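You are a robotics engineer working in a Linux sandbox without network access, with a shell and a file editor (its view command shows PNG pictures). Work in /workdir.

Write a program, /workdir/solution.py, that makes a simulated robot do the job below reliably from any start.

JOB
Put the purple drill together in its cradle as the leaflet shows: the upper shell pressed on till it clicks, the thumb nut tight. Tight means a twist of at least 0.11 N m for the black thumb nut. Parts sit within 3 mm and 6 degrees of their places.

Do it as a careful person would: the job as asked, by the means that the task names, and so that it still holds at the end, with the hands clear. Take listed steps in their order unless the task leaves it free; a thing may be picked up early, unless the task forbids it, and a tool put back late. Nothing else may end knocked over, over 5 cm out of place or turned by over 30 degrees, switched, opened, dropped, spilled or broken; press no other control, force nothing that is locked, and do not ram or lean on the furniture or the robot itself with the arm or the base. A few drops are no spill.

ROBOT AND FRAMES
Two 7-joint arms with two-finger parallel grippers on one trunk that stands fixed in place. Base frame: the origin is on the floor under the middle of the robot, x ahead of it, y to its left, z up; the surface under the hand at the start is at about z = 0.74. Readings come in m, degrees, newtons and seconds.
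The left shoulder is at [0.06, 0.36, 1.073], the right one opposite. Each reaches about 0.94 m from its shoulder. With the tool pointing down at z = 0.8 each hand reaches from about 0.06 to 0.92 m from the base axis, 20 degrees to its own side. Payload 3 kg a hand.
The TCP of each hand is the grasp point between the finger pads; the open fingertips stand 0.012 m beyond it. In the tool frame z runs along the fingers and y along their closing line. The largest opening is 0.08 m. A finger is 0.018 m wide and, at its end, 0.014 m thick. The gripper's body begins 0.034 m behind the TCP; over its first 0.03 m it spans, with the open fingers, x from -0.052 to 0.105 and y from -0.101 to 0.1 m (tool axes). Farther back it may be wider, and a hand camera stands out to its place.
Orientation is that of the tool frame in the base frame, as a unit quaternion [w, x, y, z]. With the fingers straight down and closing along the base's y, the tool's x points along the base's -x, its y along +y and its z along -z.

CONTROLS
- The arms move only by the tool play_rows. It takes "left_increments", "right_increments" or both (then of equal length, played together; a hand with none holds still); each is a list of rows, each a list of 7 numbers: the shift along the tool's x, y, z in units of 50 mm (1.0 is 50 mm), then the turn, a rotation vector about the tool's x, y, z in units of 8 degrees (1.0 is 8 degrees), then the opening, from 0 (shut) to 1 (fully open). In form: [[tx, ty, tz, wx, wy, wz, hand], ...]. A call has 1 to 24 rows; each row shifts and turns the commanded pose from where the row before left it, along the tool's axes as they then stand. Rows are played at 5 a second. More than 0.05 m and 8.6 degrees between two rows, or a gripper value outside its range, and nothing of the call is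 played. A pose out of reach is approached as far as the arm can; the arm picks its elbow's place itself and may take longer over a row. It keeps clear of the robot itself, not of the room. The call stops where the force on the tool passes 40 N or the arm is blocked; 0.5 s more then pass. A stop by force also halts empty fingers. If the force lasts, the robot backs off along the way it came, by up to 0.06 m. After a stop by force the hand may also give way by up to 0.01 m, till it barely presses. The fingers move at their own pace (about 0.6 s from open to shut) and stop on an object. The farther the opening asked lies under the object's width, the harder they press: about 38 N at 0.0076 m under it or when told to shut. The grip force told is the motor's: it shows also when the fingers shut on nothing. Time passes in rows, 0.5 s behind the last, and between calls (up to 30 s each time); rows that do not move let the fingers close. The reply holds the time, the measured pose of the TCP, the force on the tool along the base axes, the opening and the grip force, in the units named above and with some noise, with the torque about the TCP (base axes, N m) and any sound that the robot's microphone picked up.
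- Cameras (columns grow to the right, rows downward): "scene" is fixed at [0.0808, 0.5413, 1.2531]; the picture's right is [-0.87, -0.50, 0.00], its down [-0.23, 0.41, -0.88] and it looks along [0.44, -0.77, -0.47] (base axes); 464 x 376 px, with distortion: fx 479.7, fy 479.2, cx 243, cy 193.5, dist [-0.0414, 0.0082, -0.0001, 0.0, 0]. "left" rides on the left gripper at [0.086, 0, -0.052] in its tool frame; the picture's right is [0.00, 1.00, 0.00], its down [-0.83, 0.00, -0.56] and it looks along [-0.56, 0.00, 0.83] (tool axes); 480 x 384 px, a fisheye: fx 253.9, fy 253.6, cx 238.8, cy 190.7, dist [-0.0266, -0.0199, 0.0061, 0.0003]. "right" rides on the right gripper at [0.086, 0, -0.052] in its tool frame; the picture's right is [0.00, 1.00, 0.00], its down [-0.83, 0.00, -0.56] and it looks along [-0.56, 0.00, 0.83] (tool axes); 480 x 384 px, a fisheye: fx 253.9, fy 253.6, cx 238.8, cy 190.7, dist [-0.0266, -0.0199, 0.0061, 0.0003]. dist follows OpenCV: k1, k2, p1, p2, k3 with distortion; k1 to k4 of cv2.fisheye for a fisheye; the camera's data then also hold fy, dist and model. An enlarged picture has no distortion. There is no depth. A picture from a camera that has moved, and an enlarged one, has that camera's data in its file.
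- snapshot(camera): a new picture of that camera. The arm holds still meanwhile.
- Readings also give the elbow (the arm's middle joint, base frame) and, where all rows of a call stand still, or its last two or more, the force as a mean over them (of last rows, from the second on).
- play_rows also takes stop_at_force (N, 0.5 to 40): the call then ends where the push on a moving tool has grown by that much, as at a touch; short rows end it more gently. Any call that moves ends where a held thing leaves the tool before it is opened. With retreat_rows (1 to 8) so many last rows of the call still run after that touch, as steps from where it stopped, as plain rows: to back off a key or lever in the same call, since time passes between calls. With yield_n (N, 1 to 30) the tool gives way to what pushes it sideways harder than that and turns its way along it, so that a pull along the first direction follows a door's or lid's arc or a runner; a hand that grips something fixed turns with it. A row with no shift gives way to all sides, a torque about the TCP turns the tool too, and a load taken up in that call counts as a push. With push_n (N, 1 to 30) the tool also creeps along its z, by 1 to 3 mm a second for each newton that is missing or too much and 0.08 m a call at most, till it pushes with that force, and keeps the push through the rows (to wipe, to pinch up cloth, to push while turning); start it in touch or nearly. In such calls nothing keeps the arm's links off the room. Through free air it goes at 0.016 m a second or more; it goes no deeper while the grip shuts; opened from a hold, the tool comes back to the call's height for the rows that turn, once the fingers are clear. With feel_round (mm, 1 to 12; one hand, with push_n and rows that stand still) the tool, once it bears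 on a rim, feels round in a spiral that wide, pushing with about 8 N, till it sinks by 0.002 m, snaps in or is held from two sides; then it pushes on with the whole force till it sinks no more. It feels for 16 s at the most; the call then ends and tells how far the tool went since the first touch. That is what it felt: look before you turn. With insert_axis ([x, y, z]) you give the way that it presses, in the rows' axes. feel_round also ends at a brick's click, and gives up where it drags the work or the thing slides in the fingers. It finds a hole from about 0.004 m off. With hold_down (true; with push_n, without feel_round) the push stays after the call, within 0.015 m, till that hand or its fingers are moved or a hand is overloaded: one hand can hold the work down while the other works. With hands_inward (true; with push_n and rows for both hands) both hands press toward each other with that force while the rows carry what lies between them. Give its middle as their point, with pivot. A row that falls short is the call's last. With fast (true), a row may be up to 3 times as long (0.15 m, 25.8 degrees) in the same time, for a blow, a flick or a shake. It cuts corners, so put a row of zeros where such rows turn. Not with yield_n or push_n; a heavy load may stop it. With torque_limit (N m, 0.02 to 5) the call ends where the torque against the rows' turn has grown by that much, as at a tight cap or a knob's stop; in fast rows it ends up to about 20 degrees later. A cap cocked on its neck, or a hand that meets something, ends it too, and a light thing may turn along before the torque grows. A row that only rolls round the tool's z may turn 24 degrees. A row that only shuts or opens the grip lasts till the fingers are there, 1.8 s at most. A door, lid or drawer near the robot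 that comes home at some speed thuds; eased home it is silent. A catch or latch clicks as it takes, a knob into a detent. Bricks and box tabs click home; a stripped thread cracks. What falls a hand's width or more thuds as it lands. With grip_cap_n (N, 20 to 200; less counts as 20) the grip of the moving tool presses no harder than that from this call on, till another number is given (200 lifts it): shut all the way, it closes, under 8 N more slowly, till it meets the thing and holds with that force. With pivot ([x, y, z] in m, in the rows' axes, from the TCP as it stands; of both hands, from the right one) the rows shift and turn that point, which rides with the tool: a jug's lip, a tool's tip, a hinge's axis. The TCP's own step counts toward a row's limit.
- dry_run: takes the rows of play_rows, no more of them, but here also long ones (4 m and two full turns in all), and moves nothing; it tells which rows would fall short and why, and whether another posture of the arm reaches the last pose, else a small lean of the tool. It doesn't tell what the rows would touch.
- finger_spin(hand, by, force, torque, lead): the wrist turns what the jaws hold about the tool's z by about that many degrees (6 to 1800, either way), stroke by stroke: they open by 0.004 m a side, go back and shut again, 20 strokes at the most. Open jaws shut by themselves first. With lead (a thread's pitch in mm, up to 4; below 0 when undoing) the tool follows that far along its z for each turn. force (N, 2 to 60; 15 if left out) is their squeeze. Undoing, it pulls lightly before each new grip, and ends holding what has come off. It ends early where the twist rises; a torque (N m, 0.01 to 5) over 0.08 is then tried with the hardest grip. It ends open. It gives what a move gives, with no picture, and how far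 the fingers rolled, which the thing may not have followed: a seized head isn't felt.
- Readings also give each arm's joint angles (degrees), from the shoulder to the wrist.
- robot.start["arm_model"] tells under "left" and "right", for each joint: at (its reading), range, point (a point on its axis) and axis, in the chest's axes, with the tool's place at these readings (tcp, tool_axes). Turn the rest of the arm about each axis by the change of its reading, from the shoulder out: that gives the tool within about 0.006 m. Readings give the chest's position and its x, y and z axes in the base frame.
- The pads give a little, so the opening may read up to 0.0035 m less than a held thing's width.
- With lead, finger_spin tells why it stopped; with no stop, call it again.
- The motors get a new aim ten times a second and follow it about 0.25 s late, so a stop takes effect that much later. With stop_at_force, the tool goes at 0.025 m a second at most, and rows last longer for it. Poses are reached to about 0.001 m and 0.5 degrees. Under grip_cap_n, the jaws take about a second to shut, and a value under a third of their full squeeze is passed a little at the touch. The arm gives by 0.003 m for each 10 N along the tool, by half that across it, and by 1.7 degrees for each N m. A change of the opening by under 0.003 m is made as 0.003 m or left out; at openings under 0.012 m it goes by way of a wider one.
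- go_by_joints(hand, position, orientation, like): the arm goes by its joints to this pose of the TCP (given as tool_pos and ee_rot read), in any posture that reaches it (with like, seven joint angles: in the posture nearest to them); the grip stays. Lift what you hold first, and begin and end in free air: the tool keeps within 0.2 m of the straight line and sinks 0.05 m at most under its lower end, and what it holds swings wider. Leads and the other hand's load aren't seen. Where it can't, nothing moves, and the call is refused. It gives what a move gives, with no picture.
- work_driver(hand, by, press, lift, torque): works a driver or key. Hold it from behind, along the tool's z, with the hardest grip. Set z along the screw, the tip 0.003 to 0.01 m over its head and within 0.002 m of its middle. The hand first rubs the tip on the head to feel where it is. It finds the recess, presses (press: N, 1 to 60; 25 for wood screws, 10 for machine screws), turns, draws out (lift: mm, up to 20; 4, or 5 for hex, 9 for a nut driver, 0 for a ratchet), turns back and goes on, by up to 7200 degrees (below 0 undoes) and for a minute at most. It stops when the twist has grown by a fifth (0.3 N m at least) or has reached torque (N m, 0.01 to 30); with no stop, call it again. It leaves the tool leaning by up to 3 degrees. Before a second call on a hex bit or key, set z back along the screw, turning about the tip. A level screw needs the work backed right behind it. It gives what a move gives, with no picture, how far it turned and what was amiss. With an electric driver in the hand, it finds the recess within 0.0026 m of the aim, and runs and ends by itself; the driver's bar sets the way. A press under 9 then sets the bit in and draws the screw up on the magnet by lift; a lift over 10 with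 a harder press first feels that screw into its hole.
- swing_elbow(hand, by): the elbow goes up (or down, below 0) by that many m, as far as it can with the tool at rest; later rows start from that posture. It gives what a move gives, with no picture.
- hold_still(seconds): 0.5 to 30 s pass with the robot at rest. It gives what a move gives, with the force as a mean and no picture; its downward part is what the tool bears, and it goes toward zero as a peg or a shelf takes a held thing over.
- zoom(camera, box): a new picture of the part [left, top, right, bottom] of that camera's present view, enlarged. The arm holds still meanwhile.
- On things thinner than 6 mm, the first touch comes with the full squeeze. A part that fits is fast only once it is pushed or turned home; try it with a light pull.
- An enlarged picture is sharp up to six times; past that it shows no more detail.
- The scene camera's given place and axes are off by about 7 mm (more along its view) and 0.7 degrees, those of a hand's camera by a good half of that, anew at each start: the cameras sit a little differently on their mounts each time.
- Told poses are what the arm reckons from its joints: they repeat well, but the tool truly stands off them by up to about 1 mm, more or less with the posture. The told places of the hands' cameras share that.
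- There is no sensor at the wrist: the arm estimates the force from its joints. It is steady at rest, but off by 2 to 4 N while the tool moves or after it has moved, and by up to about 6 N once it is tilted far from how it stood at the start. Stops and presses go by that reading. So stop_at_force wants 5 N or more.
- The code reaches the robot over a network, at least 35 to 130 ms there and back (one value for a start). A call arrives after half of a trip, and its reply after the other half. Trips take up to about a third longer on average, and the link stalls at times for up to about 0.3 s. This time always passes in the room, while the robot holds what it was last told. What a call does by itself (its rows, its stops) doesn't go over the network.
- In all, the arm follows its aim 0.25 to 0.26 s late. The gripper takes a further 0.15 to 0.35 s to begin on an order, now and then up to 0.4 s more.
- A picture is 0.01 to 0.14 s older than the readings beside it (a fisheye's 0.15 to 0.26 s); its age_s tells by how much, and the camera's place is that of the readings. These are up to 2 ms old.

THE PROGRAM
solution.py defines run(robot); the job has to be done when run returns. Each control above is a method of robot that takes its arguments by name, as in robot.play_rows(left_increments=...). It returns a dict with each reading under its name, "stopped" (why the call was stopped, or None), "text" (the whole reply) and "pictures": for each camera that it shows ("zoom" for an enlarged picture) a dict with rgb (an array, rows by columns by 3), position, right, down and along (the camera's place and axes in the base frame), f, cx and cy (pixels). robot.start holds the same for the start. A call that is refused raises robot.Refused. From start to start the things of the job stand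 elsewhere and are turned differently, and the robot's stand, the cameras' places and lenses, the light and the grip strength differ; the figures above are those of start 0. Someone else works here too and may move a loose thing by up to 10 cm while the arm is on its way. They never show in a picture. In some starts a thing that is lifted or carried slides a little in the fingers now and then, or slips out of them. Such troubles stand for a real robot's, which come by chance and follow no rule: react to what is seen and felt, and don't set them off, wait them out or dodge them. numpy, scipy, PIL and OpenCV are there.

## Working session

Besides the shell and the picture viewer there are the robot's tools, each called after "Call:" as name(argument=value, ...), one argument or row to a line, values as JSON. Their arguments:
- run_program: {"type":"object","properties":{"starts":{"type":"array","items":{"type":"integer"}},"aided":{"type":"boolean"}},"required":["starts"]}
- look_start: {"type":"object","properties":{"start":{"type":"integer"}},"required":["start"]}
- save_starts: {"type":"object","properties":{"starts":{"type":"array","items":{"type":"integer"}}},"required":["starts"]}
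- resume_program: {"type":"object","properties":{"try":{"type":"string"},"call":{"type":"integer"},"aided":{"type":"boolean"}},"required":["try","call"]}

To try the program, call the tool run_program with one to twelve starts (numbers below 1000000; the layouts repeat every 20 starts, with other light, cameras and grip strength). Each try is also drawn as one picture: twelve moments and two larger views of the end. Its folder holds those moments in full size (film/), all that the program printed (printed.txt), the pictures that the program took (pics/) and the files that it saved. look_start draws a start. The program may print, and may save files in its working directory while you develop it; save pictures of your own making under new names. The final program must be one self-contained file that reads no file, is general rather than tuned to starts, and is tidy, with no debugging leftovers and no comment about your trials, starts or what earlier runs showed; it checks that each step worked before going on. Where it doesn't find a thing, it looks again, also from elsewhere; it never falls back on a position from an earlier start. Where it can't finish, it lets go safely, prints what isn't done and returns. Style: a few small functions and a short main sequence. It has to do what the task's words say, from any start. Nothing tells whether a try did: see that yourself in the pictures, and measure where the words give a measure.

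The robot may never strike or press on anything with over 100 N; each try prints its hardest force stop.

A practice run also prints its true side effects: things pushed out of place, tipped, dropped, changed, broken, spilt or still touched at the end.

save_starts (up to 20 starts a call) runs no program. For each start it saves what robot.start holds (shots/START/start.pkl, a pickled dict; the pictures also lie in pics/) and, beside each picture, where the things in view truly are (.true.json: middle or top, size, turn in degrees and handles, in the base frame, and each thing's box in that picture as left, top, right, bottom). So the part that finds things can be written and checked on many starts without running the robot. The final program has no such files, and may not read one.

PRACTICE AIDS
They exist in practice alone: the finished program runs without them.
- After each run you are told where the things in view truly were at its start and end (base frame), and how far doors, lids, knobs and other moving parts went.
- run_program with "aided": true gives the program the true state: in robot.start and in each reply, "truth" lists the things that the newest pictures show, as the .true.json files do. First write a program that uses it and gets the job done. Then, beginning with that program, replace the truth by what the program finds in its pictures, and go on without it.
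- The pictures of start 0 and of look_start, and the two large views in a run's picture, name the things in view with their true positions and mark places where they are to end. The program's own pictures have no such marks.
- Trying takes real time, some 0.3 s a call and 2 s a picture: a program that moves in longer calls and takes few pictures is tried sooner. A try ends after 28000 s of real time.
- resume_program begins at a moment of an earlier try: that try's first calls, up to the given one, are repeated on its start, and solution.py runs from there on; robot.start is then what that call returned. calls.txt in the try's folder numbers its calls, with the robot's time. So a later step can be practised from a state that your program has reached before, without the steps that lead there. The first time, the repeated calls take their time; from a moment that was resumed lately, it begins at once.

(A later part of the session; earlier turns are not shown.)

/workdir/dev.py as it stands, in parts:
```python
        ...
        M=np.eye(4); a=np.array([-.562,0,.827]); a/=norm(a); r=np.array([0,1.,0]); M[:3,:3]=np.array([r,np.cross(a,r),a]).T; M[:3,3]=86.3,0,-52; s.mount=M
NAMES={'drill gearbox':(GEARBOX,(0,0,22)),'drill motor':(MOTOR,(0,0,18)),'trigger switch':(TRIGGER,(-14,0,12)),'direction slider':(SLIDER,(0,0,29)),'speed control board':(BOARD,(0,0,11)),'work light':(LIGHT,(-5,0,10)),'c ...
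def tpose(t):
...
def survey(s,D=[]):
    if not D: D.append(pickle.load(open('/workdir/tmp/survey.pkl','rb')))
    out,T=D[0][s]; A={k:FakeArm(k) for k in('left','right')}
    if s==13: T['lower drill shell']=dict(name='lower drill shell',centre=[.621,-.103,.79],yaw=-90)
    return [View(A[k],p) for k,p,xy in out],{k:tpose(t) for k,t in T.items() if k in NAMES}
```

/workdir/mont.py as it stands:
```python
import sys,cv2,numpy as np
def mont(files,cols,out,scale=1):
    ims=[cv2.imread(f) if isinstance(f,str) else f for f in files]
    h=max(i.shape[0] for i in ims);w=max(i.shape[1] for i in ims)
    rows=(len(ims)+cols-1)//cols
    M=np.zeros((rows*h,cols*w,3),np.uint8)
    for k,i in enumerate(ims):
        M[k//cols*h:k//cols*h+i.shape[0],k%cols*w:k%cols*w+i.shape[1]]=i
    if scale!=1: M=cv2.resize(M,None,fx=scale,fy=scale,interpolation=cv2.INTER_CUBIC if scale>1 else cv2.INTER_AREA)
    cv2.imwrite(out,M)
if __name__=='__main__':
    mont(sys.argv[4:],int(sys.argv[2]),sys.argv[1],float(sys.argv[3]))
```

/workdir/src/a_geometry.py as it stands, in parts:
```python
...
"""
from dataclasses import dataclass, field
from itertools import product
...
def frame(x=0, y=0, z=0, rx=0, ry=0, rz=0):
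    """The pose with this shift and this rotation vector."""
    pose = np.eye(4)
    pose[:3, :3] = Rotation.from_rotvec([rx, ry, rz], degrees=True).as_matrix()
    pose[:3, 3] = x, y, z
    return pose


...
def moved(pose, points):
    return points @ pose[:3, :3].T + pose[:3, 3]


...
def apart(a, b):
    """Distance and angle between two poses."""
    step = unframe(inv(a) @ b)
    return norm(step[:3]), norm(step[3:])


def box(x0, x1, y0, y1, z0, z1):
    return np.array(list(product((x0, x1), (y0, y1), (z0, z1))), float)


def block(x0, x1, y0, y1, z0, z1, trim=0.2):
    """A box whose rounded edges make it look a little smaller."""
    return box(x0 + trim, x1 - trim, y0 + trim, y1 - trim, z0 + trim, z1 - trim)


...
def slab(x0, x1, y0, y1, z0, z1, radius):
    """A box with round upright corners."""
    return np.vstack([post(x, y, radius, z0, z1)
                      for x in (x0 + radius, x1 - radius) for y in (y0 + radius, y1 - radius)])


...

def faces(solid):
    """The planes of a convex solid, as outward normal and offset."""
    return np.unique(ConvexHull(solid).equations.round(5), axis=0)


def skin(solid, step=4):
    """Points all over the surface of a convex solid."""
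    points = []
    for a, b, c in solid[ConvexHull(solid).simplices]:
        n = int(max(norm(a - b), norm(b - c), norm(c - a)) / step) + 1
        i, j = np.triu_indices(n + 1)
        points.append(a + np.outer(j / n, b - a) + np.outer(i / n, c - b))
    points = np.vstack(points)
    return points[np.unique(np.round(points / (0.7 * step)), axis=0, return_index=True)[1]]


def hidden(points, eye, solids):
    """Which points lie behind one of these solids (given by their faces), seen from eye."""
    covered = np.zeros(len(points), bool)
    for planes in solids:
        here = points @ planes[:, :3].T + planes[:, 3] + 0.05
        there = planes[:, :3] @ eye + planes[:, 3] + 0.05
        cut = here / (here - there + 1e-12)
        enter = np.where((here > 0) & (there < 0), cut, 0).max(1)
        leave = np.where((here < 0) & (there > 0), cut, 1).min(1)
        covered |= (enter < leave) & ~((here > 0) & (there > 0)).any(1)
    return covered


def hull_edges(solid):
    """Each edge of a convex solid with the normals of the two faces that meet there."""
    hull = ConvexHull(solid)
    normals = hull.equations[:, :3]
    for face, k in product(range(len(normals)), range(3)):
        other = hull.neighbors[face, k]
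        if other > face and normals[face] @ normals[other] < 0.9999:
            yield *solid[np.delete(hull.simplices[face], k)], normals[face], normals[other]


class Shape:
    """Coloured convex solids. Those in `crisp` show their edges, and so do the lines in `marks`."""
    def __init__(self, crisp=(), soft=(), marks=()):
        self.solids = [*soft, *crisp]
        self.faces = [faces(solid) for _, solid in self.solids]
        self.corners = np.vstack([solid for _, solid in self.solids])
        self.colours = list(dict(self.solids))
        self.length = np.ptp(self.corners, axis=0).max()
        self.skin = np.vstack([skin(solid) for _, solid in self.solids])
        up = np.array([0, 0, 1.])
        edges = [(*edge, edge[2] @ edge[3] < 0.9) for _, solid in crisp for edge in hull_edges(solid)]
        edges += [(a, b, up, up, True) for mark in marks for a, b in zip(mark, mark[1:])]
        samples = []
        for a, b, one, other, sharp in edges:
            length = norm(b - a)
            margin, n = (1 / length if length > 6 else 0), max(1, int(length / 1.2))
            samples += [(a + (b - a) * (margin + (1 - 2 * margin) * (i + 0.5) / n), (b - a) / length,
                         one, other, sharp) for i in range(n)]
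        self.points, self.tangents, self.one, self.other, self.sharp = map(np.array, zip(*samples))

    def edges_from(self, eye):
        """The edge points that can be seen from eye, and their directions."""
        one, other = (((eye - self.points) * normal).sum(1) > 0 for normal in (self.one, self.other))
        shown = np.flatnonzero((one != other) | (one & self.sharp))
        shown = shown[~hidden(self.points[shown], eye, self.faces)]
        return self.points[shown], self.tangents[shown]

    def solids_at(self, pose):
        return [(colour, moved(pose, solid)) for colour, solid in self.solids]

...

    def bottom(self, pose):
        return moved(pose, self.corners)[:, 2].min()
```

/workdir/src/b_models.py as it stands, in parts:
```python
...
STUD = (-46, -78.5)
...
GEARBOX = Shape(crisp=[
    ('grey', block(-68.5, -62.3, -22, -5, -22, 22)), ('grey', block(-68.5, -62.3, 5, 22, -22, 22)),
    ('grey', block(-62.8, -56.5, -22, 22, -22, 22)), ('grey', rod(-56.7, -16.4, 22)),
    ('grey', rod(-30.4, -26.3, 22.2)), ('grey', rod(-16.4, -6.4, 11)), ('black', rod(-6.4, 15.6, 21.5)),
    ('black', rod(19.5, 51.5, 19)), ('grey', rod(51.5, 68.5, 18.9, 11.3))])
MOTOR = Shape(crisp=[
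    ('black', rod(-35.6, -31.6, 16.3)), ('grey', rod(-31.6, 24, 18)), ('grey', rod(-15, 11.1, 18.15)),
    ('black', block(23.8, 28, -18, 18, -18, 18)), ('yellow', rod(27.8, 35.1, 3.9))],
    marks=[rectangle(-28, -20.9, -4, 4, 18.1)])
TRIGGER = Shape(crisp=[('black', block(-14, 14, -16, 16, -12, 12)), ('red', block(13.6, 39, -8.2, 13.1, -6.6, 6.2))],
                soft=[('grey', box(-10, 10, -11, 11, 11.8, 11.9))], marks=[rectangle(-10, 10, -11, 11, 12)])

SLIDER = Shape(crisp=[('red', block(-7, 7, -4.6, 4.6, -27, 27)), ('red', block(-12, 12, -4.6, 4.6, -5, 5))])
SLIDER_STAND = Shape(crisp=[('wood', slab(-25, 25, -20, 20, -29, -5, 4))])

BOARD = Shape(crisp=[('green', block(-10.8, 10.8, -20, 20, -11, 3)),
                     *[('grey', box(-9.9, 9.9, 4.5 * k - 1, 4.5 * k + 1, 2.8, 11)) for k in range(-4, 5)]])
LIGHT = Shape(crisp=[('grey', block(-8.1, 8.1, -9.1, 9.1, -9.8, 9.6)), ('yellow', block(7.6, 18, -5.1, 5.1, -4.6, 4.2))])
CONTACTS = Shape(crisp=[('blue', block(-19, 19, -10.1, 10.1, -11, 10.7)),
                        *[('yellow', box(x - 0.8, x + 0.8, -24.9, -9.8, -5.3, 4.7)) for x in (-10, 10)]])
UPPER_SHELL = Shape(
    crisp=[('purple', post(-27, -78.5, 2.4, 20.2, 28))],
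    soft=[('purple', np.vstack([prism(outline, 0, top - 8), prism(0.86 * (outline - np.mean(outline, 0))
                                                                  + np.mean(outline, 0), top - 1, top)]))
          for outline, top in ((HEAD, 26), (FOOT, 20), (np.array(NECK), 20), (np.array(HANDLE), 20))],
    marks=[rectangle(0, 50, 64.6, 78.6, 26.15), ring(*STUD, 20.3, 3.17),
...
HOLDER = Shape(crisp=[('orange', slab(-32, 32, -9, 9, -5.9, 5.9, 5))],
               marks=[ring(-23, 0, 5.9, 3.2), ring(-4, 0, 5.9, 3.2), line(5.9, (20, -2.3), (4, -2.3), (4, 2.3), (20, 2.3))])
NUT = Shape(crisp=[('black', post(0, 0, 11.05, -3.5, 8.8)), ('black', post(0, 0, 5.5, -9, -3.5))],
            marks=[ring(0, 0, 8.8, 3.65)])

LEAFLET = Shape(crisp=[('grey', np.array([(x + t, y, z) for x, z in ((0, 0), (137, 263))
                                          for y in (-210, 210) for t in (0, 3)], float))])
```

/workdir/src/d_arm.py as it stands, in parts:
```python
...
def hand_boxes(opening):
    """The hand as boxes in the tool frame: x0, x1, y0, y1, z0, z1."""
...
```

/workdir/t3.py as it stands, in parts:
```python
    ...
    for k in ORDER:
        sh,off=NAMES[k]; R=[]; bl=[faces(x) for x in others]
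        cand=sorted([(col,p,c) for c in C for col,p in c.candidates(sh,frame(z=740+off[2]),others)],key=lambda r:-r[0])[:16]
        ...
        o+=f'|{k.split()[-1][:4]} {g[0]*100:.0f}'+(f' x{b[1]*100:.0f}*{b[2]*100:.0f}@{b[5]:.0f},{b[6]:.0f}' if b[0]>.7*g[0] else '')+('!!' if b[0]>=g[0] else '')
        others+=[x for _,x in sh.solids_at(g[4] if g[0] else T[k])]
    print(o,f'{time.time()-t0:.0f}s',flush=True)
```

View /workdir/tmp/a.png

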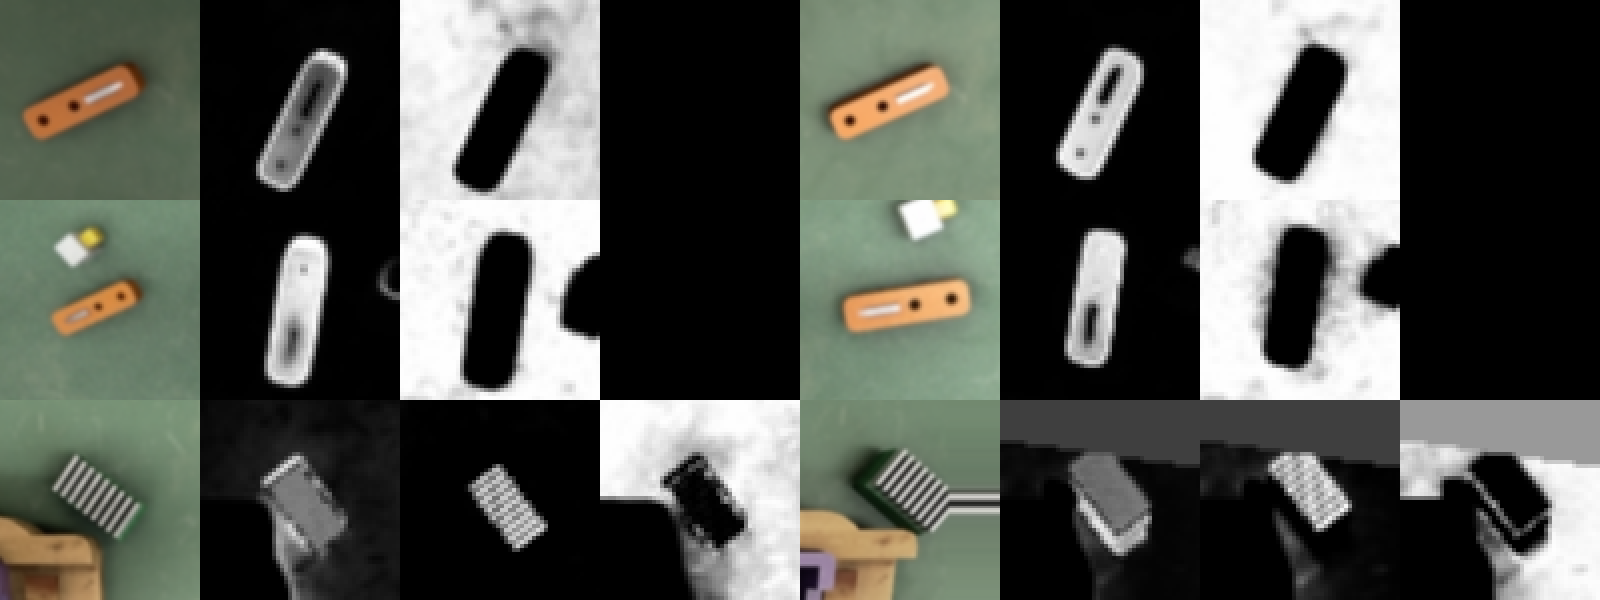

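```bash
cd /workdir && python3 - <<'EOF'
s=open('src/c_vision.py').read()
a=s.index('def edge_equations('); b=s.index('def colour_maps(')
s=s[:a]+'''def edges_in(view, shape, pose, others):
    """The shape's edge points that this view shows, and their directions."""
    eye = view.pose[:3, 3]
    points, tangents = shape.edges_from(moved(inv(pose), eye))
    placed = moved(pose, points)
    shown = view.inside(view.pixels(placed)) & ~hidden(placed, eye, [*others, *view.fingers])
    return points[shown], tangents[shown]


def edge_equations(view, points, tangents, pose, width):
    """What the edges in a view say about a small move of the shape, and of the camera."""
    pixels = view.pixels(moved(pose, points))
    normals = (view.pixels(moved(pose, points + 0.1 * tangents)) - pixels)[:, ::-1] * [1, -1]
    normals /= norm(normals, axis=1, keepdims=True) + 1e-12
    to_camera = inv(view.pose) @ pose
    seen = moved(to_camera, points)
    scale = view.f / seen[:, 2:]
    offsets, merit = find_edges(view.image, pixels, normals, max(1.0, width * np.median(scale)))
    pull = scale * np.c_[normals, -(normals * seen[:, :2]).sum(1) / seen[:, 2]]
    own = pull @ to_camera[:3, :3]
    rows = np.c_[own, np.radians(np.cross(points, own)), -pull, -np.radians(np.cross(seen, pull))]
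    return rows, offsets, merit


def fit(shape, pose, views, slack, others=(), width=2.0, calibrate=False):
    """The pose at which the shape's edges lie on those in the views, and how well they do (0 to 1).

    slack says how far the given pose may be off along and about its own axes, width how far (mm)
    to look for an edge. With calibrate, the camera's place on the hand is corrected too.
    """
    weights = 1 / np.r_[slack, [4, 4, 4, 0.5, 0.5, 0.5] if calibrate else [1e-6] * 6]
    total = np.zeros(12)
    for widths in np.geomspace(width, 0.4, 6), (0.3, 0.25, 0.25):
        edges = [(view, *edges_in(view, shape, pose, others)) for view in views]
        edges = [shown for shown in edges if len(shown[1]) > 15]
        if not edges:
            return pose, 0.0
        for width in widths:
            rows, offsets, merit = map(np.concatenate, zip(*(edge_equations(*e, pose, width) for e in edges)))
            trust = np.sqrt(merit) / 3
            step = np.linalg.lstsq(np.r_[rows * trust[:, None], np.diag(weights)],
                                   np.r_[offsets * trust, -weights * total], rcond=None)[0]
            total += step
            pose = pose @ frame(*step[:6])
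            if calibrate:
                views[0].arm.camera_error = views[0].arm.camera_error @ frame(*step[6:])
    return pose, merit.sum() / (len(merit) + 5)


'''+s[b:]
s=s.replace("self.fingers = [moved(self.tool, box(*limits)) for limits in hand_boxes(arm.opening)[:6]]","self.fingers = [Solid('black', box(*limits)).at(self.tool) for limits in hand_boxes(arm.opening)[:6]]")
s=s.replace("np.int32(self.cells(solid).round())), 1)","np.int32(self.cells(solid.corners).round())), 1)")
s=s.replace("""        outlines = [(norm(solid.mean(0) - self.eye), colour, self.cells(solid))
                    for colour, solid in shape.solids_at(pose)]
        cells = np.vstack([outline for _, _, outline in outlines])
""","""        solids = sorted(shape.at(pose), key=lambda solid: -norm(solid.centre - self.eye))
        cells = self.cells(moved(pose, shape.corners))
""")
s=s.replace("""        for _, colour, outline in sorted(outlines, key=lambda item: -item[0]):
            cv2.fillConvexPoly(canvas, cv2.convexHull(np.int32((outline - corner).round())),
                               1 + shape.colours.index(colour))
""","""        for solid in solids:
            cv2.fillConvexPoly(canvas, cv2.convexHull(np.int32((self.cells(solid.corners) - corner).round())),
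                               1 + shape.colours.index(solid.colour))
""")
s=s.replace("range(0, 360, 30)","range(0, 360, 20)").replace("maps, 7))","maps, 9))").replace("np.array(shift) - 7","np.array(shift) - 9")
s=s.replace("""            peaks = (merits == maximum_filter(merits, 7, mode='wrap')) & (merits > max(0.45, 0.85 * merits.max()))
            yield from (found[k] for k in np.flatnonzero(peaks)[:6])
""","""            peaks = (merits == maximum_filter(merits, 5, mode='wrap')) & (merits > max(0.45, 0.85 * merits.max()))
            yield from (found[k] for k in np.argsort(-merits * peaks)[:4] if peaks[k])
""")
s=s.replace("    blockers = [faces(solid) for solid in others]\n","").replace("ON_TABLE, blockers,","ON_TABLE, others,")
s=s.replace("""        maps = self.evidence(shape, others)
""","""        maps = self.evidence(shape, others)
        if any((maps[colour] > 0.4).sum() < 3 for colour in shape.colours if colour not in ('grey', 'yellow')):
            return
""")
open('src/c_vision.py','w').write(s)

s=open('src/a_geometry.py').read()
a=s.index('def faces('); b=s.index('def skin(')
s=s[:a]+s[b:]
a=s.index('def hidden('); b=s.index('def hull_edges(')
s=s[:a]+'''class Solid:
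    """A coloured convex body: its corners, its faces (outward normal and offset) and a ball around it."""

    def __init__(self, colour, corners, faces=None):
        self.colour, self.corners = colour, corners
        self.faces = np.unique(ConvexHull(corners).equations.round(5), axis=0) if faces is None else faces
        self.centre = corners.mean(0)
        self.radius = norm(corners - self.centre, axis=1).max()

    def at(self, pose):
        return Solid(self.colour, moved(pose, self.corners), self.faces @ inv(pose))


def hidden(points, eye, solids):
    """Which points lie behind one of these solids, seen from eye."""
    covered = np.zeros(len(points), bool)
    rays = (points - eye) / norm(points - eye, axis=1, keepdims=True)
    for solid in solids:
        way = solid.centre - eye
        near = np.flatnonzero(way @ way - (rays @ way) ** 2 < solid.radius ** 2)
        normals, offsets = solid.faces[:, :3], solid.faces[:, 3] + 0.05
        here, there = points[near] @ normals.T + offsets, normals @ eye + offsets
        cut = here / (here - there + 1e-12)
        enter = np.where((here > 0) & (there < 0), cut, 0).max(1)
        leave = np.where((here < 0) & (there > 0), cut, 1).min(1)
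        covered[near] |= (enter < leave) & ~((here > 0) & (there > 0)).any(1)
    return covered


'''+s[b:]
a=s.index('        self.solids = [*soft'); b=s.index('        up = np.array')
s=s[:a]+'''        self.solids = [Solid(*solid) for solid in (*soft, *crisp)]
        self.colours = sorted({solid.colour for solid in self.solids})
        self.corners = np.vstack([solid.corners for solid in self.solids])
        self.length = np.ptp(self.corners, axis=0).max()
        self.skin = np.vstack([skin(solid.corners) for solid in self.solids])
'''+s[b:]
s=s.replace("eye, self.faces)]","eye, self.solids)]")
a=s.index('    def solids_at('); b=s.index('    def bottom(')
s=s[:a]+'''    def at(self, pose):
        return [solid.at(pose) for solid in self.solids]

'''+s[b:]
open('src/a_geometry.py','w').write(s)
EOF
sed -i 's/; bl=\[faces(x) for x in others\]/; bl=others/; s/\[:16\]$//; s/others+=\[x for _,x in sh.solids_at(g\[4\] if g\[0\] else T\[k\])\]/others=others+sh.at(g[4] if g[0] else T[k])/' t3.py
export OMP_NUM_THREADS=1 OPENBLAS_NUM_THREADS=1; python3 t3.py 0 1 2 3 4 5 6 7 8 9 > tmp/o1 2>&1 & python3 t3.py 10 11 12 13 14 15 16 17 18 19 > tmp/o2 2>&1; wait; cat tmp/o1 tmp/o2
```

```text
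 0 |shel 47|shel 46|gear 42|moto 37|swit 59|slid 30 x53*60@331,61!!|bloc 55|boar 56|hold 62|ligh 71|nut 55 37s
 1 |shel 49|shel 52|gear 42|moto 39|swit 61|slid 34 x65*37@6,36|bloc 56|boar 64|hold 57|ligh 61|nut 59 36s
 2 |shel 52|shel 47|gear 43|moto 37|swit 59|slid 49|bloc 51|boar 49|hold 69|ligh 61|nut 63 29s
 3 |shel 59|shel 46|gear 45|moto 34|swit 55|slid 33 x70*35@488,85|bloc 58|boar 55|hold 62|ligh 68|nut 56 38s
 4 |shel 44|shel 53|gear 44|moto 33|swit 56|slid 45 x60*56@278,50|bloc 59|boar 57|hold 66|ligh 73|nut 56 32s
 5 |shel 34|shel 52|gear 26|moto 28 x56*35@9,177|swit 42|slid 31 x50*55@550,55|bloc 48|boar 61|hold 58|ligh 66|nut 51 34s
 6 |shel 51|shel 46|gear 39|moto 30 x53*40@546,89|swit 52|slid 31|bloc 52|boar 58|hold 68|ligh 64|nut 52 34s
 7 |shel 49|shel 46|gear 40|moto 35|swit 54|slid 35 x70*40@6,18|bloc 52|boar 53|hold 59|ligh 60|nut 48 29s
 8 |shel 47|shel 41|gear 36|moto 31|swit 48|slid 27|bloc 44|boar 57|hold 42|ligh 54|nut 41 31s
 9 |shel 37|shel 46|gear 32|moto 38|swit 50|slid 37|bloc 62|boar 58|hold 48|ligh 67|nut 52 35s
10 |shel 48|shel 43|gear 45|moto 35 x49*52@4,180|swit 49|slid 44|bloc 48|boar 65|hold 68|ligh 70|nut 54 31s
11 |shel 49|shel 48|gear 50|moto 38|swit 52|slid 31 x58*45@4,16|bloc 41|boar 67|hold 54|ligh 63|nut 50 32s
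12 |shel 38|shel 59|gear 39|moto 27|swit 52|slid 29 x69*34@508,80|bloc 55|boar 68|hold 57|ligh 58|nut 31 x48*51@293,0 32s
13 |shel 50|shel 46|gear 44|moto 37|swit 46 x48*69@4,91|slid 33|bloc 42|boar 52|hold 55|ligh 60|nut 47 35s
14 |shel 53|shel 58|gear 41|moto 31|swit 53|slid 49|bloc 51|boar 59|hold 61|ligh 65|nut 51 33s
15 |shel 41|shel 57|gear 35|moto 38|swit 59|slid 29 x65*39@10,18|bloc 50|boar 66|hold 65|ligh 64|nut 56 31s
16 |shel 44|shel 46|gear 34|moto 38|swit 55|slid 38|bloc 50|boar 58|hold 56|ligh 71|nut 39 31s
17 |shel 54|shel 63|gear 51|moto 47|swit 65|slid 35 x62*45@1,19|bloc 56|boar 50|hold 72|ligh 58|nut 61 30s
18 |shel 51|shel 55|gear 47|moto 38|swit 49|slid 33 x52*62@329,78|bloc 63|boar 51|hold 65|ligh 55|nut 62 32s
19 |shel 51|shel 57|gear 37|moto 34|swit 64|slid 33 x54*58@246,50|bloc 56|boar 61|hold 64|ligh 64|nut 50 32s
```

```bash
cd /workdir; sed -n '/^def run/,$p' runs/006_start3/solution.py | head -60; head -c 3500 runs/006_start3/printed.txt; echo; sed -n 1,45p base.py | cut -c1-200
```

```text
def run(robot):
    L=Arm(robot,'left'); R=Arm(robot,'right')
    L.go([0.35,0.5,1.1])
    def show(tag,p0,R0):
        print(tag,np.round((R.p-p0)*1000,1),np.round(Rot.from_matrix(R.R@R0.T).as_rotvec(degrees=True),2),R.F,R.o['clock'])
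    for p0,R0 in [(np.array([.62,-.05,.86]),Rz(90)@DOWN),(np.array([.83,-.05,.87]),Rot.from_euler('y',-18,degrees=True).as_matrix()@Rz(90)@DOWN)]:
        R.go(p0,R0); show('arr',p0,R0)
        for i in range(2): R.take(robot.hold_still(seconds=.5)); show('hold',p0,R0)
        for i in range(3): R.play(R.rows(p0,R0)); show('corr',p0,R0)
        for d in [(.3,0,0),(.3,0,0),(-.3,0,0),(0,.3,0),(0,.3,0),(0,-.6,0),(0,0,-3),(0,0,-3),(0,0,-10)]:
            R.play(R.rows(R.p+np.array(d)/1000,R.R)); show(str(d),p0,R0)
        for i in range(2): R.take(robot.hold_still(seconds=.5)); show('hold',p0,R0)
        R.play(R.rows(R.p+[0,0,.016],R.R)); show('up',p0,R0)
        for i in range(2): R.play(R.rows(p0,R0)); show('corr',p0,R0)
        R.play(R.rows(R.p-[0,0,.008],R.R,.002),stop_at_force=6); show('slow down',p0,R0)
        R.play(R.rows(R.p-[0,0,.008],R.R,.002),stop_at_force=6); show('slow down',p0,R0)
        R.play(R.rows(R.p+[0,0,.016],R.R)); show('up',p0,R0)
        for w in (.3,.3,-.3):
            R.play(R.rows(R.p,Rz(w)@R.R)); show('rot %s'%w,p0,R0)
    print(robot.dry_run(right_increments=[[0,0,0,0,0,-20,1]])['text'])
go left [0.35 0.5  1.1 ] err mm [ 1.8 -0.5  1. ] deg 0.0 t 3.4
go right [ 0.62 -0.05  0.86] err mm [ 0.1 -0.2 -0.5] deg 0.26 t 6.6
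arr [ 0.1 -0.2 -0.5] [-0.08 -0.24  0.  ] [-0.4 -1.3 -0.7] 6.6
hold [ 0.2 -0.6 -0.2] [-0.   -0.16 -0.16] [-0.7 -1.  -1.3] 7.7
hold [ 0.2 -0.6 -0.2] [-0.   -0.16 -0.16] [-0.8 -1.  -1.3] 8.8
corr [-0.1 -0.3 -0.1] [0.   0.16 0.32] [ 0.1 -0.8 -0.5] 9.7
corr [-0.1 -0.2  0. ] [ 0.    0.16 -0.32] [ 0.  -0.6 -0.4] 10.5
corr [-0.1 -0.2  0. ] [-0.32 -0.16  0.32] [-0.8 -0.9 -1.7] 11.3
(0.3, 0, 0) [0.6 0.8 0.1] [-0.32 -0.16  0.32] [-0.7 -1.4 -1.4] 12.2
(0.3, 0, 0) [0.5 0.8 0. ] [-0.32 -0.16  0.32] [-0.7 -1.3 -1.4] 13.0
(-0.3, 0, 0) [0.5 0.8 0. ] [-0.32 -0.16  0.32] [-0.6 -1.3 -1.4] 13.8
(0, 0.3, 0) [0.5 0.8 0. ] [-0.32 -0.16  0.32] [-0.6 -1.2 -1.3] 14.7
(0, 0.3, 0) [-0.1  1.3  0. ] [-0.32 -0.16  0.32] [-1.1 -1.3 -0.1] 15.5
(0, -0.6, 0) [0.6 0.5 0.3] [-0.32 -0.16  0.32] [-1.1 -0.8 -0.2] 16.4
(0, 0, -3) [ 0.8  0.5 -2.3] [-0.32 -0.16  0.32] [-1.3 -0.7  0.2] 17.2
(0, 0, -3) [ 0.7  1.  -5.7] [-0.32 -0.16  0.32] [-1.2 -2.  -0.3] 18.0
(0, 0, -10) [  0.    0.  -16.1] [-0.16 -0.32  0.16] [-1.1 -0.3 -0.7] 19.0
hold [  0.2   0.1 -15.8] [-0.   -0.32  0.16] [-0.9 -0.2 -0.4] 20.1
hold [  0.2   0.1 -15.8] [-0.   -0.32  0.16] [-1.  -0.2 -0.4] 21.2
up [0.5 0.2 0. ] [-0.   -0.32  0.32] [-0.7 -0.7 -0.5] 22.1
corr [-0.1  0.9  0.7] [ 0.    0.16 -0.16] [-0.3 -1.2  0.7] 22.9
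corr [-0.1 -0.8 -0.5] [ 0.    0.16 -0.16] [-0.3 -0.3 -0.2] 23.7
slow down [ 0.2 -0.7 -8.1] [ 0.    0.16 -0.16] [ 0.4 -1.7  0. ] 25.4
slow down [  0.4  -0.5 -16.5] [ 0.    0.16 -0.16] [-0.1 -0.7 -0.5] 27.0
up [ 0.1 -0.7 -0.4] [ 0.    0.16 -0.16] [-1.  -0.9  0.5] 27.9
rot 0.3 [ 0.  -0.6 -0.3] [0.   0.16 0.32] [-1.5 -1.2 -0.5] 28.7
rot 0.3 [ 0.  -0.6 -0.3] [0.   0.16 0.32] [-1.6 -1.2 -0.5] 29.5
rot -0.3 [ 0.  -0.6 -0.3] [0.   0.16 0.32] [-1.5 -1.2 -0.5] 30.4
go right [ 0.83 -0.05  0.87] err mm [-0.1  0.   0.4] deg 0.31 t 32.0
arr [-0.1  0.   0.4] [ 0.12  0.18 -0.23] [ 0.   0.8 -1.8] 32.0
hold [-0.1 -0.1  0.4] [ 0.12 -0.14 -0.23] [-0.3  1.4 -1.7] 33.1
hold [-0.2  0.   0.4] [ 0.12  0.02 -0.23] [-0.2  1.3 -1.6] 34.3
corr [-0.2  0.   0.4] [0.04 0.02 0.25] [-0.3  0.9 -1.9] 35.1
corr [ 0.7 -0.1  0. ] [-0.07 -0.3  -0.09] [-1.   1.8 -0.7] 36.0
corr [-0.2  0.6 -0.2] [-0.07 -0.3  -0.09] [-0.8  1.1 -0.9] 36.9
(0.3, 0, 0) [-0.2  0.6 -0.3] [-0.07 -0.3  -0.09] [-0.9  1.1 -0.9] 37.7
(0.3, 0, 0) [-0.2  0.6 -0.3] [-0.07 -0.3  -0.09] [-0.9  1.  -0.9] 38.5
(-0.3, 0, 0) [-0.2  0.6 -0.3] [-0.07 -0.3  -0.09] [-0.9  1.  -0.9] 39.4
(0, 0.3, 0) [-0.2  0.6 -0.3] [-0.07 -0.3  -0.09] [-0.9  1.1 -0.9] 40.2
(0, 0.3, 0) [-0.2  0.6 -0.3] [-0.07 -0.3  -0.09] [-1.  1. -1.] 41.0
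(0, -0.6, 0) [-0.2  0.6 -0.3] [-0.07 -0.3  -0.09] [-0.9  1.1 -0.9] 41.9
(0, 0, -3) [-0.4  0.6 -3.4] [-0.07 -0.3  -0.09] [-1.9  0.7 -0.5] 42.7
(0, 0, -3) [-0.5  0.7 -5.6] [-0.07 -0.3  -0.09] [-0.1  0.5 -0.6] 43.6
(0, 0, -10) [ -0.1   0.9 -16.2] [-0.07 -0.3  -0.09] [-1.4 -0.6  0.7] 44.4
hold [ -0.2  -0.1 -16. ] [-0.23  0.18 -0.12] [-0.9  0.9 -0.4] 45.5
hold [ -0.1  -0.1 -15.9] [-0.23  0.18 -0.12] [-0.9  0.9 -0.3] 46.7
up [-0.1 -0.1 -0.9] [-0.23  0.18 -0.12] [-1.2 -0.2 -1.9] 47.5
corr [0.1 0.  1. ] [ 0.19 -0.23 -0.13] [-1.4  1.5 -1.8] 48.3
corr [ 0.   0.3 -0.2] [-0.09  0.26  0.56] [-1.9  0.5 -1.2] 49.2
slow down [ 0.2  0.6 -8.5] [-0.14  0.18  0.39] [ 0.   1.1 -0.8] 50.8
slow down [ -0.1   0.1 -16.1] [-0.14  0.18  0.39] [ 0.4  0.1 -0.5] 52.4
up [-0.4  0.1 -1.6] [-0.22  0.26  0.37] [-0.8 -0.7 -1.8] 53.3
rot 0.3 [-0.7  0.  -0.3] [-0.14  0.18
import numpy as np, cv2, pickle
from scipy.spatial.transform import Rotation as Rot

def Rz(a): return Rot.from_euler('z', a, degrees=True).as_matrix()
DOWN = np.diag([-1., 1., -1.])
def quat_R(q): return Rot.from_quat([q[1], q[2], q[3], q[0]]).as_matrix()

class Arm:
    def __init__(s, robot, name):
        s.r, s.n = robot, name
        s.take(robot.start); s.grip = min(1, s.opening / .08)
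    def take(s, o):
        s.o = o
        s.p = np.array(o[s.n + '_tool_pos']); s.R = quat_R(o[s.n + '_ee_rot'])
        s.opening = o[s.n + '_opening']; s.F = np.array(o[s.n + '_wrist_force'])
        return o
    def rows(s, p, R, step=.045, turn=7.5, p0=None, R0=None):
        p0 = s.p if p0 is None else p0; R0 = s.R if R0 is None else R0
        w = Rot.from_matrix(R0.T @ R).as_rotvec(degrees=True)
        n = int(max(1, np.ceil(np.linalg.norm(p - p0) / step), np.ceil(np.linalg.norm(w) / turn)))
        out = []
        for i in range(n):
            Ri = R0 @ Rot.from_rotvec(w * i / n, degrees=True).as_matrix()
            out.append([*(Ri.T @ (p - p0) / n / .05), *(w / n / 8), s.grip])
        return [[float(v) for v in r] for r in out]
    def play(s, rows, **k):
        for i in range(0, len(rows), 24):
            o = s.take(s.r.play_rows(**{s.n + '_increments': rows[i:i + 24]}, **k))
            if o['stopped']: print('STOP', o['stopped']); break
        return o
    def go(s, p, R=None, step=.045, **k):
        R = s.R if R is None else R
        o = s.play(s.rows(np.array(p, float), R, step), **k)
        print('go', s.n, np.round(p, 4), 'err mm', np.round((s.p - p) * 1000, 1), 'deg', round(np.degrees(Rot.from_matrix(s.R.T @ R).magnitude()), 2), 't', o['clock'])
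        return o

CAM_T = np.array([.086, 0, -.052])
CAM_R = np.array([[0, 1, 0], [-.8261, 0, -.5636], [-.5636, 0, .8261]]).T   # columns: right, down, along
def fish_px(pic, P):
    Rc = np.array([pic['right'], pic['down'], pic['along']])
    q = (np.atleast_2d(P) - pic['position']) @ Rc.T
    r = np.hypot(q[:, 0], q[:, 1]) + 1e-12; th = np.arctan2(r, q[:, 2]); k = pic['dist']
    d = th * (1 + k[0] * th**2 + k[1] * th**4 + k[2] * th**6 + k[3] * th**8) / r
    return np.c_[pic['cx'] + pic['f'] * d * q[:, 0], pic['cy'] + pic['fy'] * d * q[:, 1]]
def zoom_at(robot, A, P, rad):
```

```bash
cd /workdir && python3 - <<'EOF'
s=open('src/a_geometry.py').read()
s=s.replace("def skin(solid, step=4):","def skin(solid, step=3):").replace("(0.7 * step)","(0.5 * step)")
s=s.replace("from dataclasses import dataclass, field","from dataclasses import dataclass")
s+='''

def clearance(pose, boxes, points):
    """The least distance from the boxes (x0, x1, y0, y1, z0, z1 about pose) to the points; below 0 inside."""
    points, least = moved(inv(pose), points), 30.0
    points = points[((points > boxes[:, ::2].min(0) - least) & (points < boxes[:, 1::2].max(0) + least)).all(1)]
    for limits in boxes:
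        outside = np.maximum(limits[::2] - points, points - limits[1::2])
        least = (norm(np.maximum(outside, 0), axis=1) + np.minimum(outside.max(1), 0)).min(initial=least)
    return least
'''
open('src/a_geometry.py','w').write(s)

s=open('src/b_models.py').read()
s=s.replace("""SLIDER = Shape(crisp=[('red', block(-7, 7, -4.6, 4.6, -27, 27)), ('red', block(-12, 12, -4.6, 4.6, -5, 5))])
SLIDER_STAND = Shape(crisp=[('wood', slab(-25, 25, -20, 20, -29, -5, 4))])
""","""SLIDER_BARS = [('red', block(-7, 7, -4.6, 4.6, -27, 27)), ('red', block(-12, 12, -4.6, 4.6, -5, 5))]
STAND_BLOCK = ('wood', slab(-25, 25, -20, 20, -29, -5, 4))
SLIDER, STAND, SLIDER_IN_STAND = Shape(SLIDER_BARS), Shape([STAND_BLOCK]), Shape([STAND_BLOCK, *SLIDER_BARS])
""")
s=s[:s.index('LEAFLET = ')]
s+='''
@dataclass
class Grip:
    """The fingers close along the part's y, turned by yaw, and reach past point by one of the depths."""
    point: tuple
    yaw: float
    width: float
    depths: tuple
    cost: float = 0
    rolls: tuple = (0,)


@dataclass(eq=False)
class Part:
    """A part, its seat in the lower shell's frame, and where it is now.

    It goes into its seat from the height entry, and may be let go up to drop above it.
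    It looks the same after each of its turns.
    """
    name: str
    shape: Shape
    seat: tuple
    entry: float
    drop: float
    grips: list
    turns: tuple = (0,)
    pose: np.ndarray = None


def drill_parts():
    """The parts in the leaflet's order."""
    rolls = (0, -6, 6, -12, 12, -18, 18, -24, 24)
    return [
        Part('gearbox', GEARBOX, (77, 69.5, 0), 22, 14,
             [Grip((4.5, 0, 0), 0, 43, (6, 4), 0, rolls), Grip((31, 0, 0), 0, 38, (6, 4), 12, rolls),
              Grip((-42, 0, 0), 0, 44, (6, 4), 16, rolls)]),
        Part('motor', MOTOR, (-24, 69.5, 0), 18, 15, [Grip((-2, 0, 0), 0, 36.2, (5.5, 4), 0, rolls)]),
        Part('trigger switch', TRIGGER, (-5, 14.5, 0), 12, 5,
             [Grip((0, 0, 12), 0, 32, (10.5, 8)), Grip((26, 2.5, 6), 0, 21.3, (10,), 20)]),
        Part('direction slider', SLIDER, (1, 39.5, 0), 27, 4,
             [Grip((0, y, 27), 90, 14, (13, 10), 0) for y in (-3, 3)]
             + [Grip((x, 0, 27), 0, 9.2, (7,), 15) for x in (-3, 3)], (0, 180)),
        Part('speed board', BOARD, (-18, -32.5, 0), 11, 4,
             [Grip((0, 0, 11), 90, 20, (7,)), Grip((0, 0, 11), 0, 40, (17,), 10)], (0, 180)),
        Part('work light', LIGHT, (31, -78.5, 0), 10, 4,
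             [Grip((0, 0, 9.8), 0, 18.2, (8.5,)), Grip((-2, 0, 9.8), 90, 16.2, (4.5,), 15),
              Grip((5, 0, 9.8), 90, 26, (15,), 15)]),
        Part('contact block', CONTACTS, (-12, -81.5, 0), 11, 4,
             [Grip((0, 0, 10.7), 0, 20.2, (5,)), Grip((0, 0, 10.7), 90, 38, (17,), 10)]),
        Part('upper shell', UPPER_SHELL, (0, 0, 0), 49, 0,
             [Grip((-14.5, -20, 20), -9, 43, (17,)), Grip((-17.5, -38, 20), -9, 44, (17,), 8),
              Grip((28, -78.5, 20), 0, 40, (17,), 30), Grip((-48, 69.5, 20), 0, 58, (17,), 30),
              Grip((42, 69.5, 20), 0, 58, (17,), 30)]),
        Part('bit holder', HOLDER, (-23, -78.5, 26.3), 29, 3,
             [Grip((x, 0, 6), 0, 18, (10,), abs(x - 6) / 3) for x in (6, 20, -12)]),
        Part('thumb nut', NUT, (*STUD, 41.3), 17, 0,
             [Grip((0, 0, 9), yaw, 22, (10,)) for yaw in range(0, 180, 15)], tuple(range(0, 360, 15)))]
'''
open('src/b_models.py','w').write(s)

s=open('src/c_vision.py').read()
s=s.replace("""        around = np.maximum(self.colours['mat'], self.colours['wood'] * (shape is SLIDER))
        maps['mat'] = np.where(open_view, around, 0.6)
""","""        maps['mat'] = np.where(open_view, self.colours['mat'], 0.6)
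""")
s=s[:s.index('def search(')]
s+='''def search(shape, rests, charts, others):
    """The matches for the shape in these charts, the best first: each a merit (0 to 1) and a pose."""
    matches = []
    for chart, rest in product(charts, rests):
        for colours, pose in chart.candidates(shape, rest, others):
            pose, edges = fit(shape, pose, [chart.view], ON_TABLE, others, width=2.5)
            matches.append((colours * edges, pose))
    return sorted((match for match in matches if match[0] > 0.18), key=lambda match: -match[0])


def clutter(charts, known, table, behind):
    """Points on what stands on the mat besides the known solids. Paper beyond x = behind is a leaning leaflet."""
    grid = np.dstack([*np.mgrid[200:1100:5, -800:700:5], np.full((180, 300), table + 12)]).astype(float)
    seen, busy, paper = np.zeros((3, 180, 300))
    for chart in charts:
        bare = np.maximum(chart.colours['mat'], chart.colours['green'] > 0.55) > 0.1
        bare |= cv2.dilate(np.uint8(chart.cover(known)), np.ones((11, 11))) > 0
        layers = np.float32(np.dstack([chart.seen, ~bare, chart.colours['grey']]) * chart.seen[..., None])
        layers = sample(np.pad(layers, ((1, 1), (1, 1), (0, 0))), chart.cells(grid) + 1)
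        seen, busy, paper = seen + layers[..., 0], busy + layers[..., 1], paper + layers[..., 2]
    busy = cv2.morphologyEx(np.uint8((seen > 0.9) & (busy > 0.8 * seen)), cv2.MORPH_OPEN, np.ones((3, 3))) > 0
    paper = (busy & (cv2.blur(busy * paper / (seen + 1e-9), (17, 9)) > 0.2) & (grid[..., 0] > behind))
    depth = 5 * np.cumsum(np.cumsum(paper, axis=0) > 0, axis=0)
    busy |= (depth > 0) & (depth < 200)
    grid[..., 2] = table + np.where(depth > 0, np.minimum(1.95 * depth, 270), 72)
    return grid[busy]
'''
open('src/c_vision.py','w').write(s)
s=open('dev.py').read().replace('SLIDER_STAND','STAND').replace("'direction slider':(SLIDER,","'direction slider':(SLIDER_IN_STAND,")
open('dev.py','w').write(s)
EOF
cat > t5.py <<'EOF'
from dev import *
ims=[]; CL={}
for s in range(20):
    V,T=survey(s); C=[Chart(v,740) for v in V]
    K=[x for k,p in T.items() for x in NAMES[k][0].at(p)]
    P=clutter(C,K,740,T['lower drill shell'][0,3]+120); CL[s]=P
    im=np.full((450,750,3),255,np.uint8); f=lambda P:np.int32(np.c_[(700-P[:,1])/2,(1100-P[:,0])/2])
    for x in K: cv2.fillConvexPoly(im,cv2.convexHull(f(x.corners)),(200,100,0))
    for u,z in zip(f(P),P[:,2]): cv2.circle(im,u,1,(0,int(min(255,z-740)),255) if z!=812 else (0,140,0),-1)
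    ims.append(im)
    m=search(SLIDER_IN_STAND,[frame(z=769)],C,[x for k,p in T.items() if 'slider' not in k for x in NAMES[k][0].at(p)])
    print(s,[(round(a,2),int(apart(p,T['direction slider'])[0]),int(apart(p,T['direction slider'])[1])) for a,p in m][:1],[round(a,2) for a,p in m if apart(p,T['direction slider'])[0]>20][:1],end='; ')
pickle.dump(CL,open('tmp/clutter.pkl','wb'))
mont(ims,4,'tmp/a.png',.6)
EOF
OMP_NUM_THREADS=1 python3 t5.py | sed 's/np.float[0-9]*//g'
```

```text
0 [((0.48), 3, 179)] [(0.18)]; 1 [((0.53), 6, 179)] []; 2 [((0.56), 2, 0)] []; 3 [((0.44), 2, 1)] [(0.24)]; 4 [((0.55), 5, 0)] [(0.21)]; 5 [((0.37), 6, 0)] [(0.21)]; 6 [((0.43), 6, 179)] [(0.23)]; 7 [((0.45), 6, 0)] []; 8 [((0.38), 3, 179)] []; 9 [((0.48), 2, 179)] [(0.22)]; 10 [((0.52), 1, 0)] [(0.18)]; 11 [((0.45), 1, 179)] [(0.19)]; 12 [((0.4), 3, 179)] [(0.26)]; 13 [((0.44), 4, 0)] [(0.19)]; 14 [((0.55), 0, 1)] [(0.23)]; 15 [((0.39), 11, 0)] []; 16 [((0.41), 6, 179)] [(0.2)]; 17 [((0.49), 4, 1)] [(0.23)]; 18 [((0.47), 3, 179)] [(0.2)]; 19 [((0.48), 10, 0)] [(0.24)]; 
```

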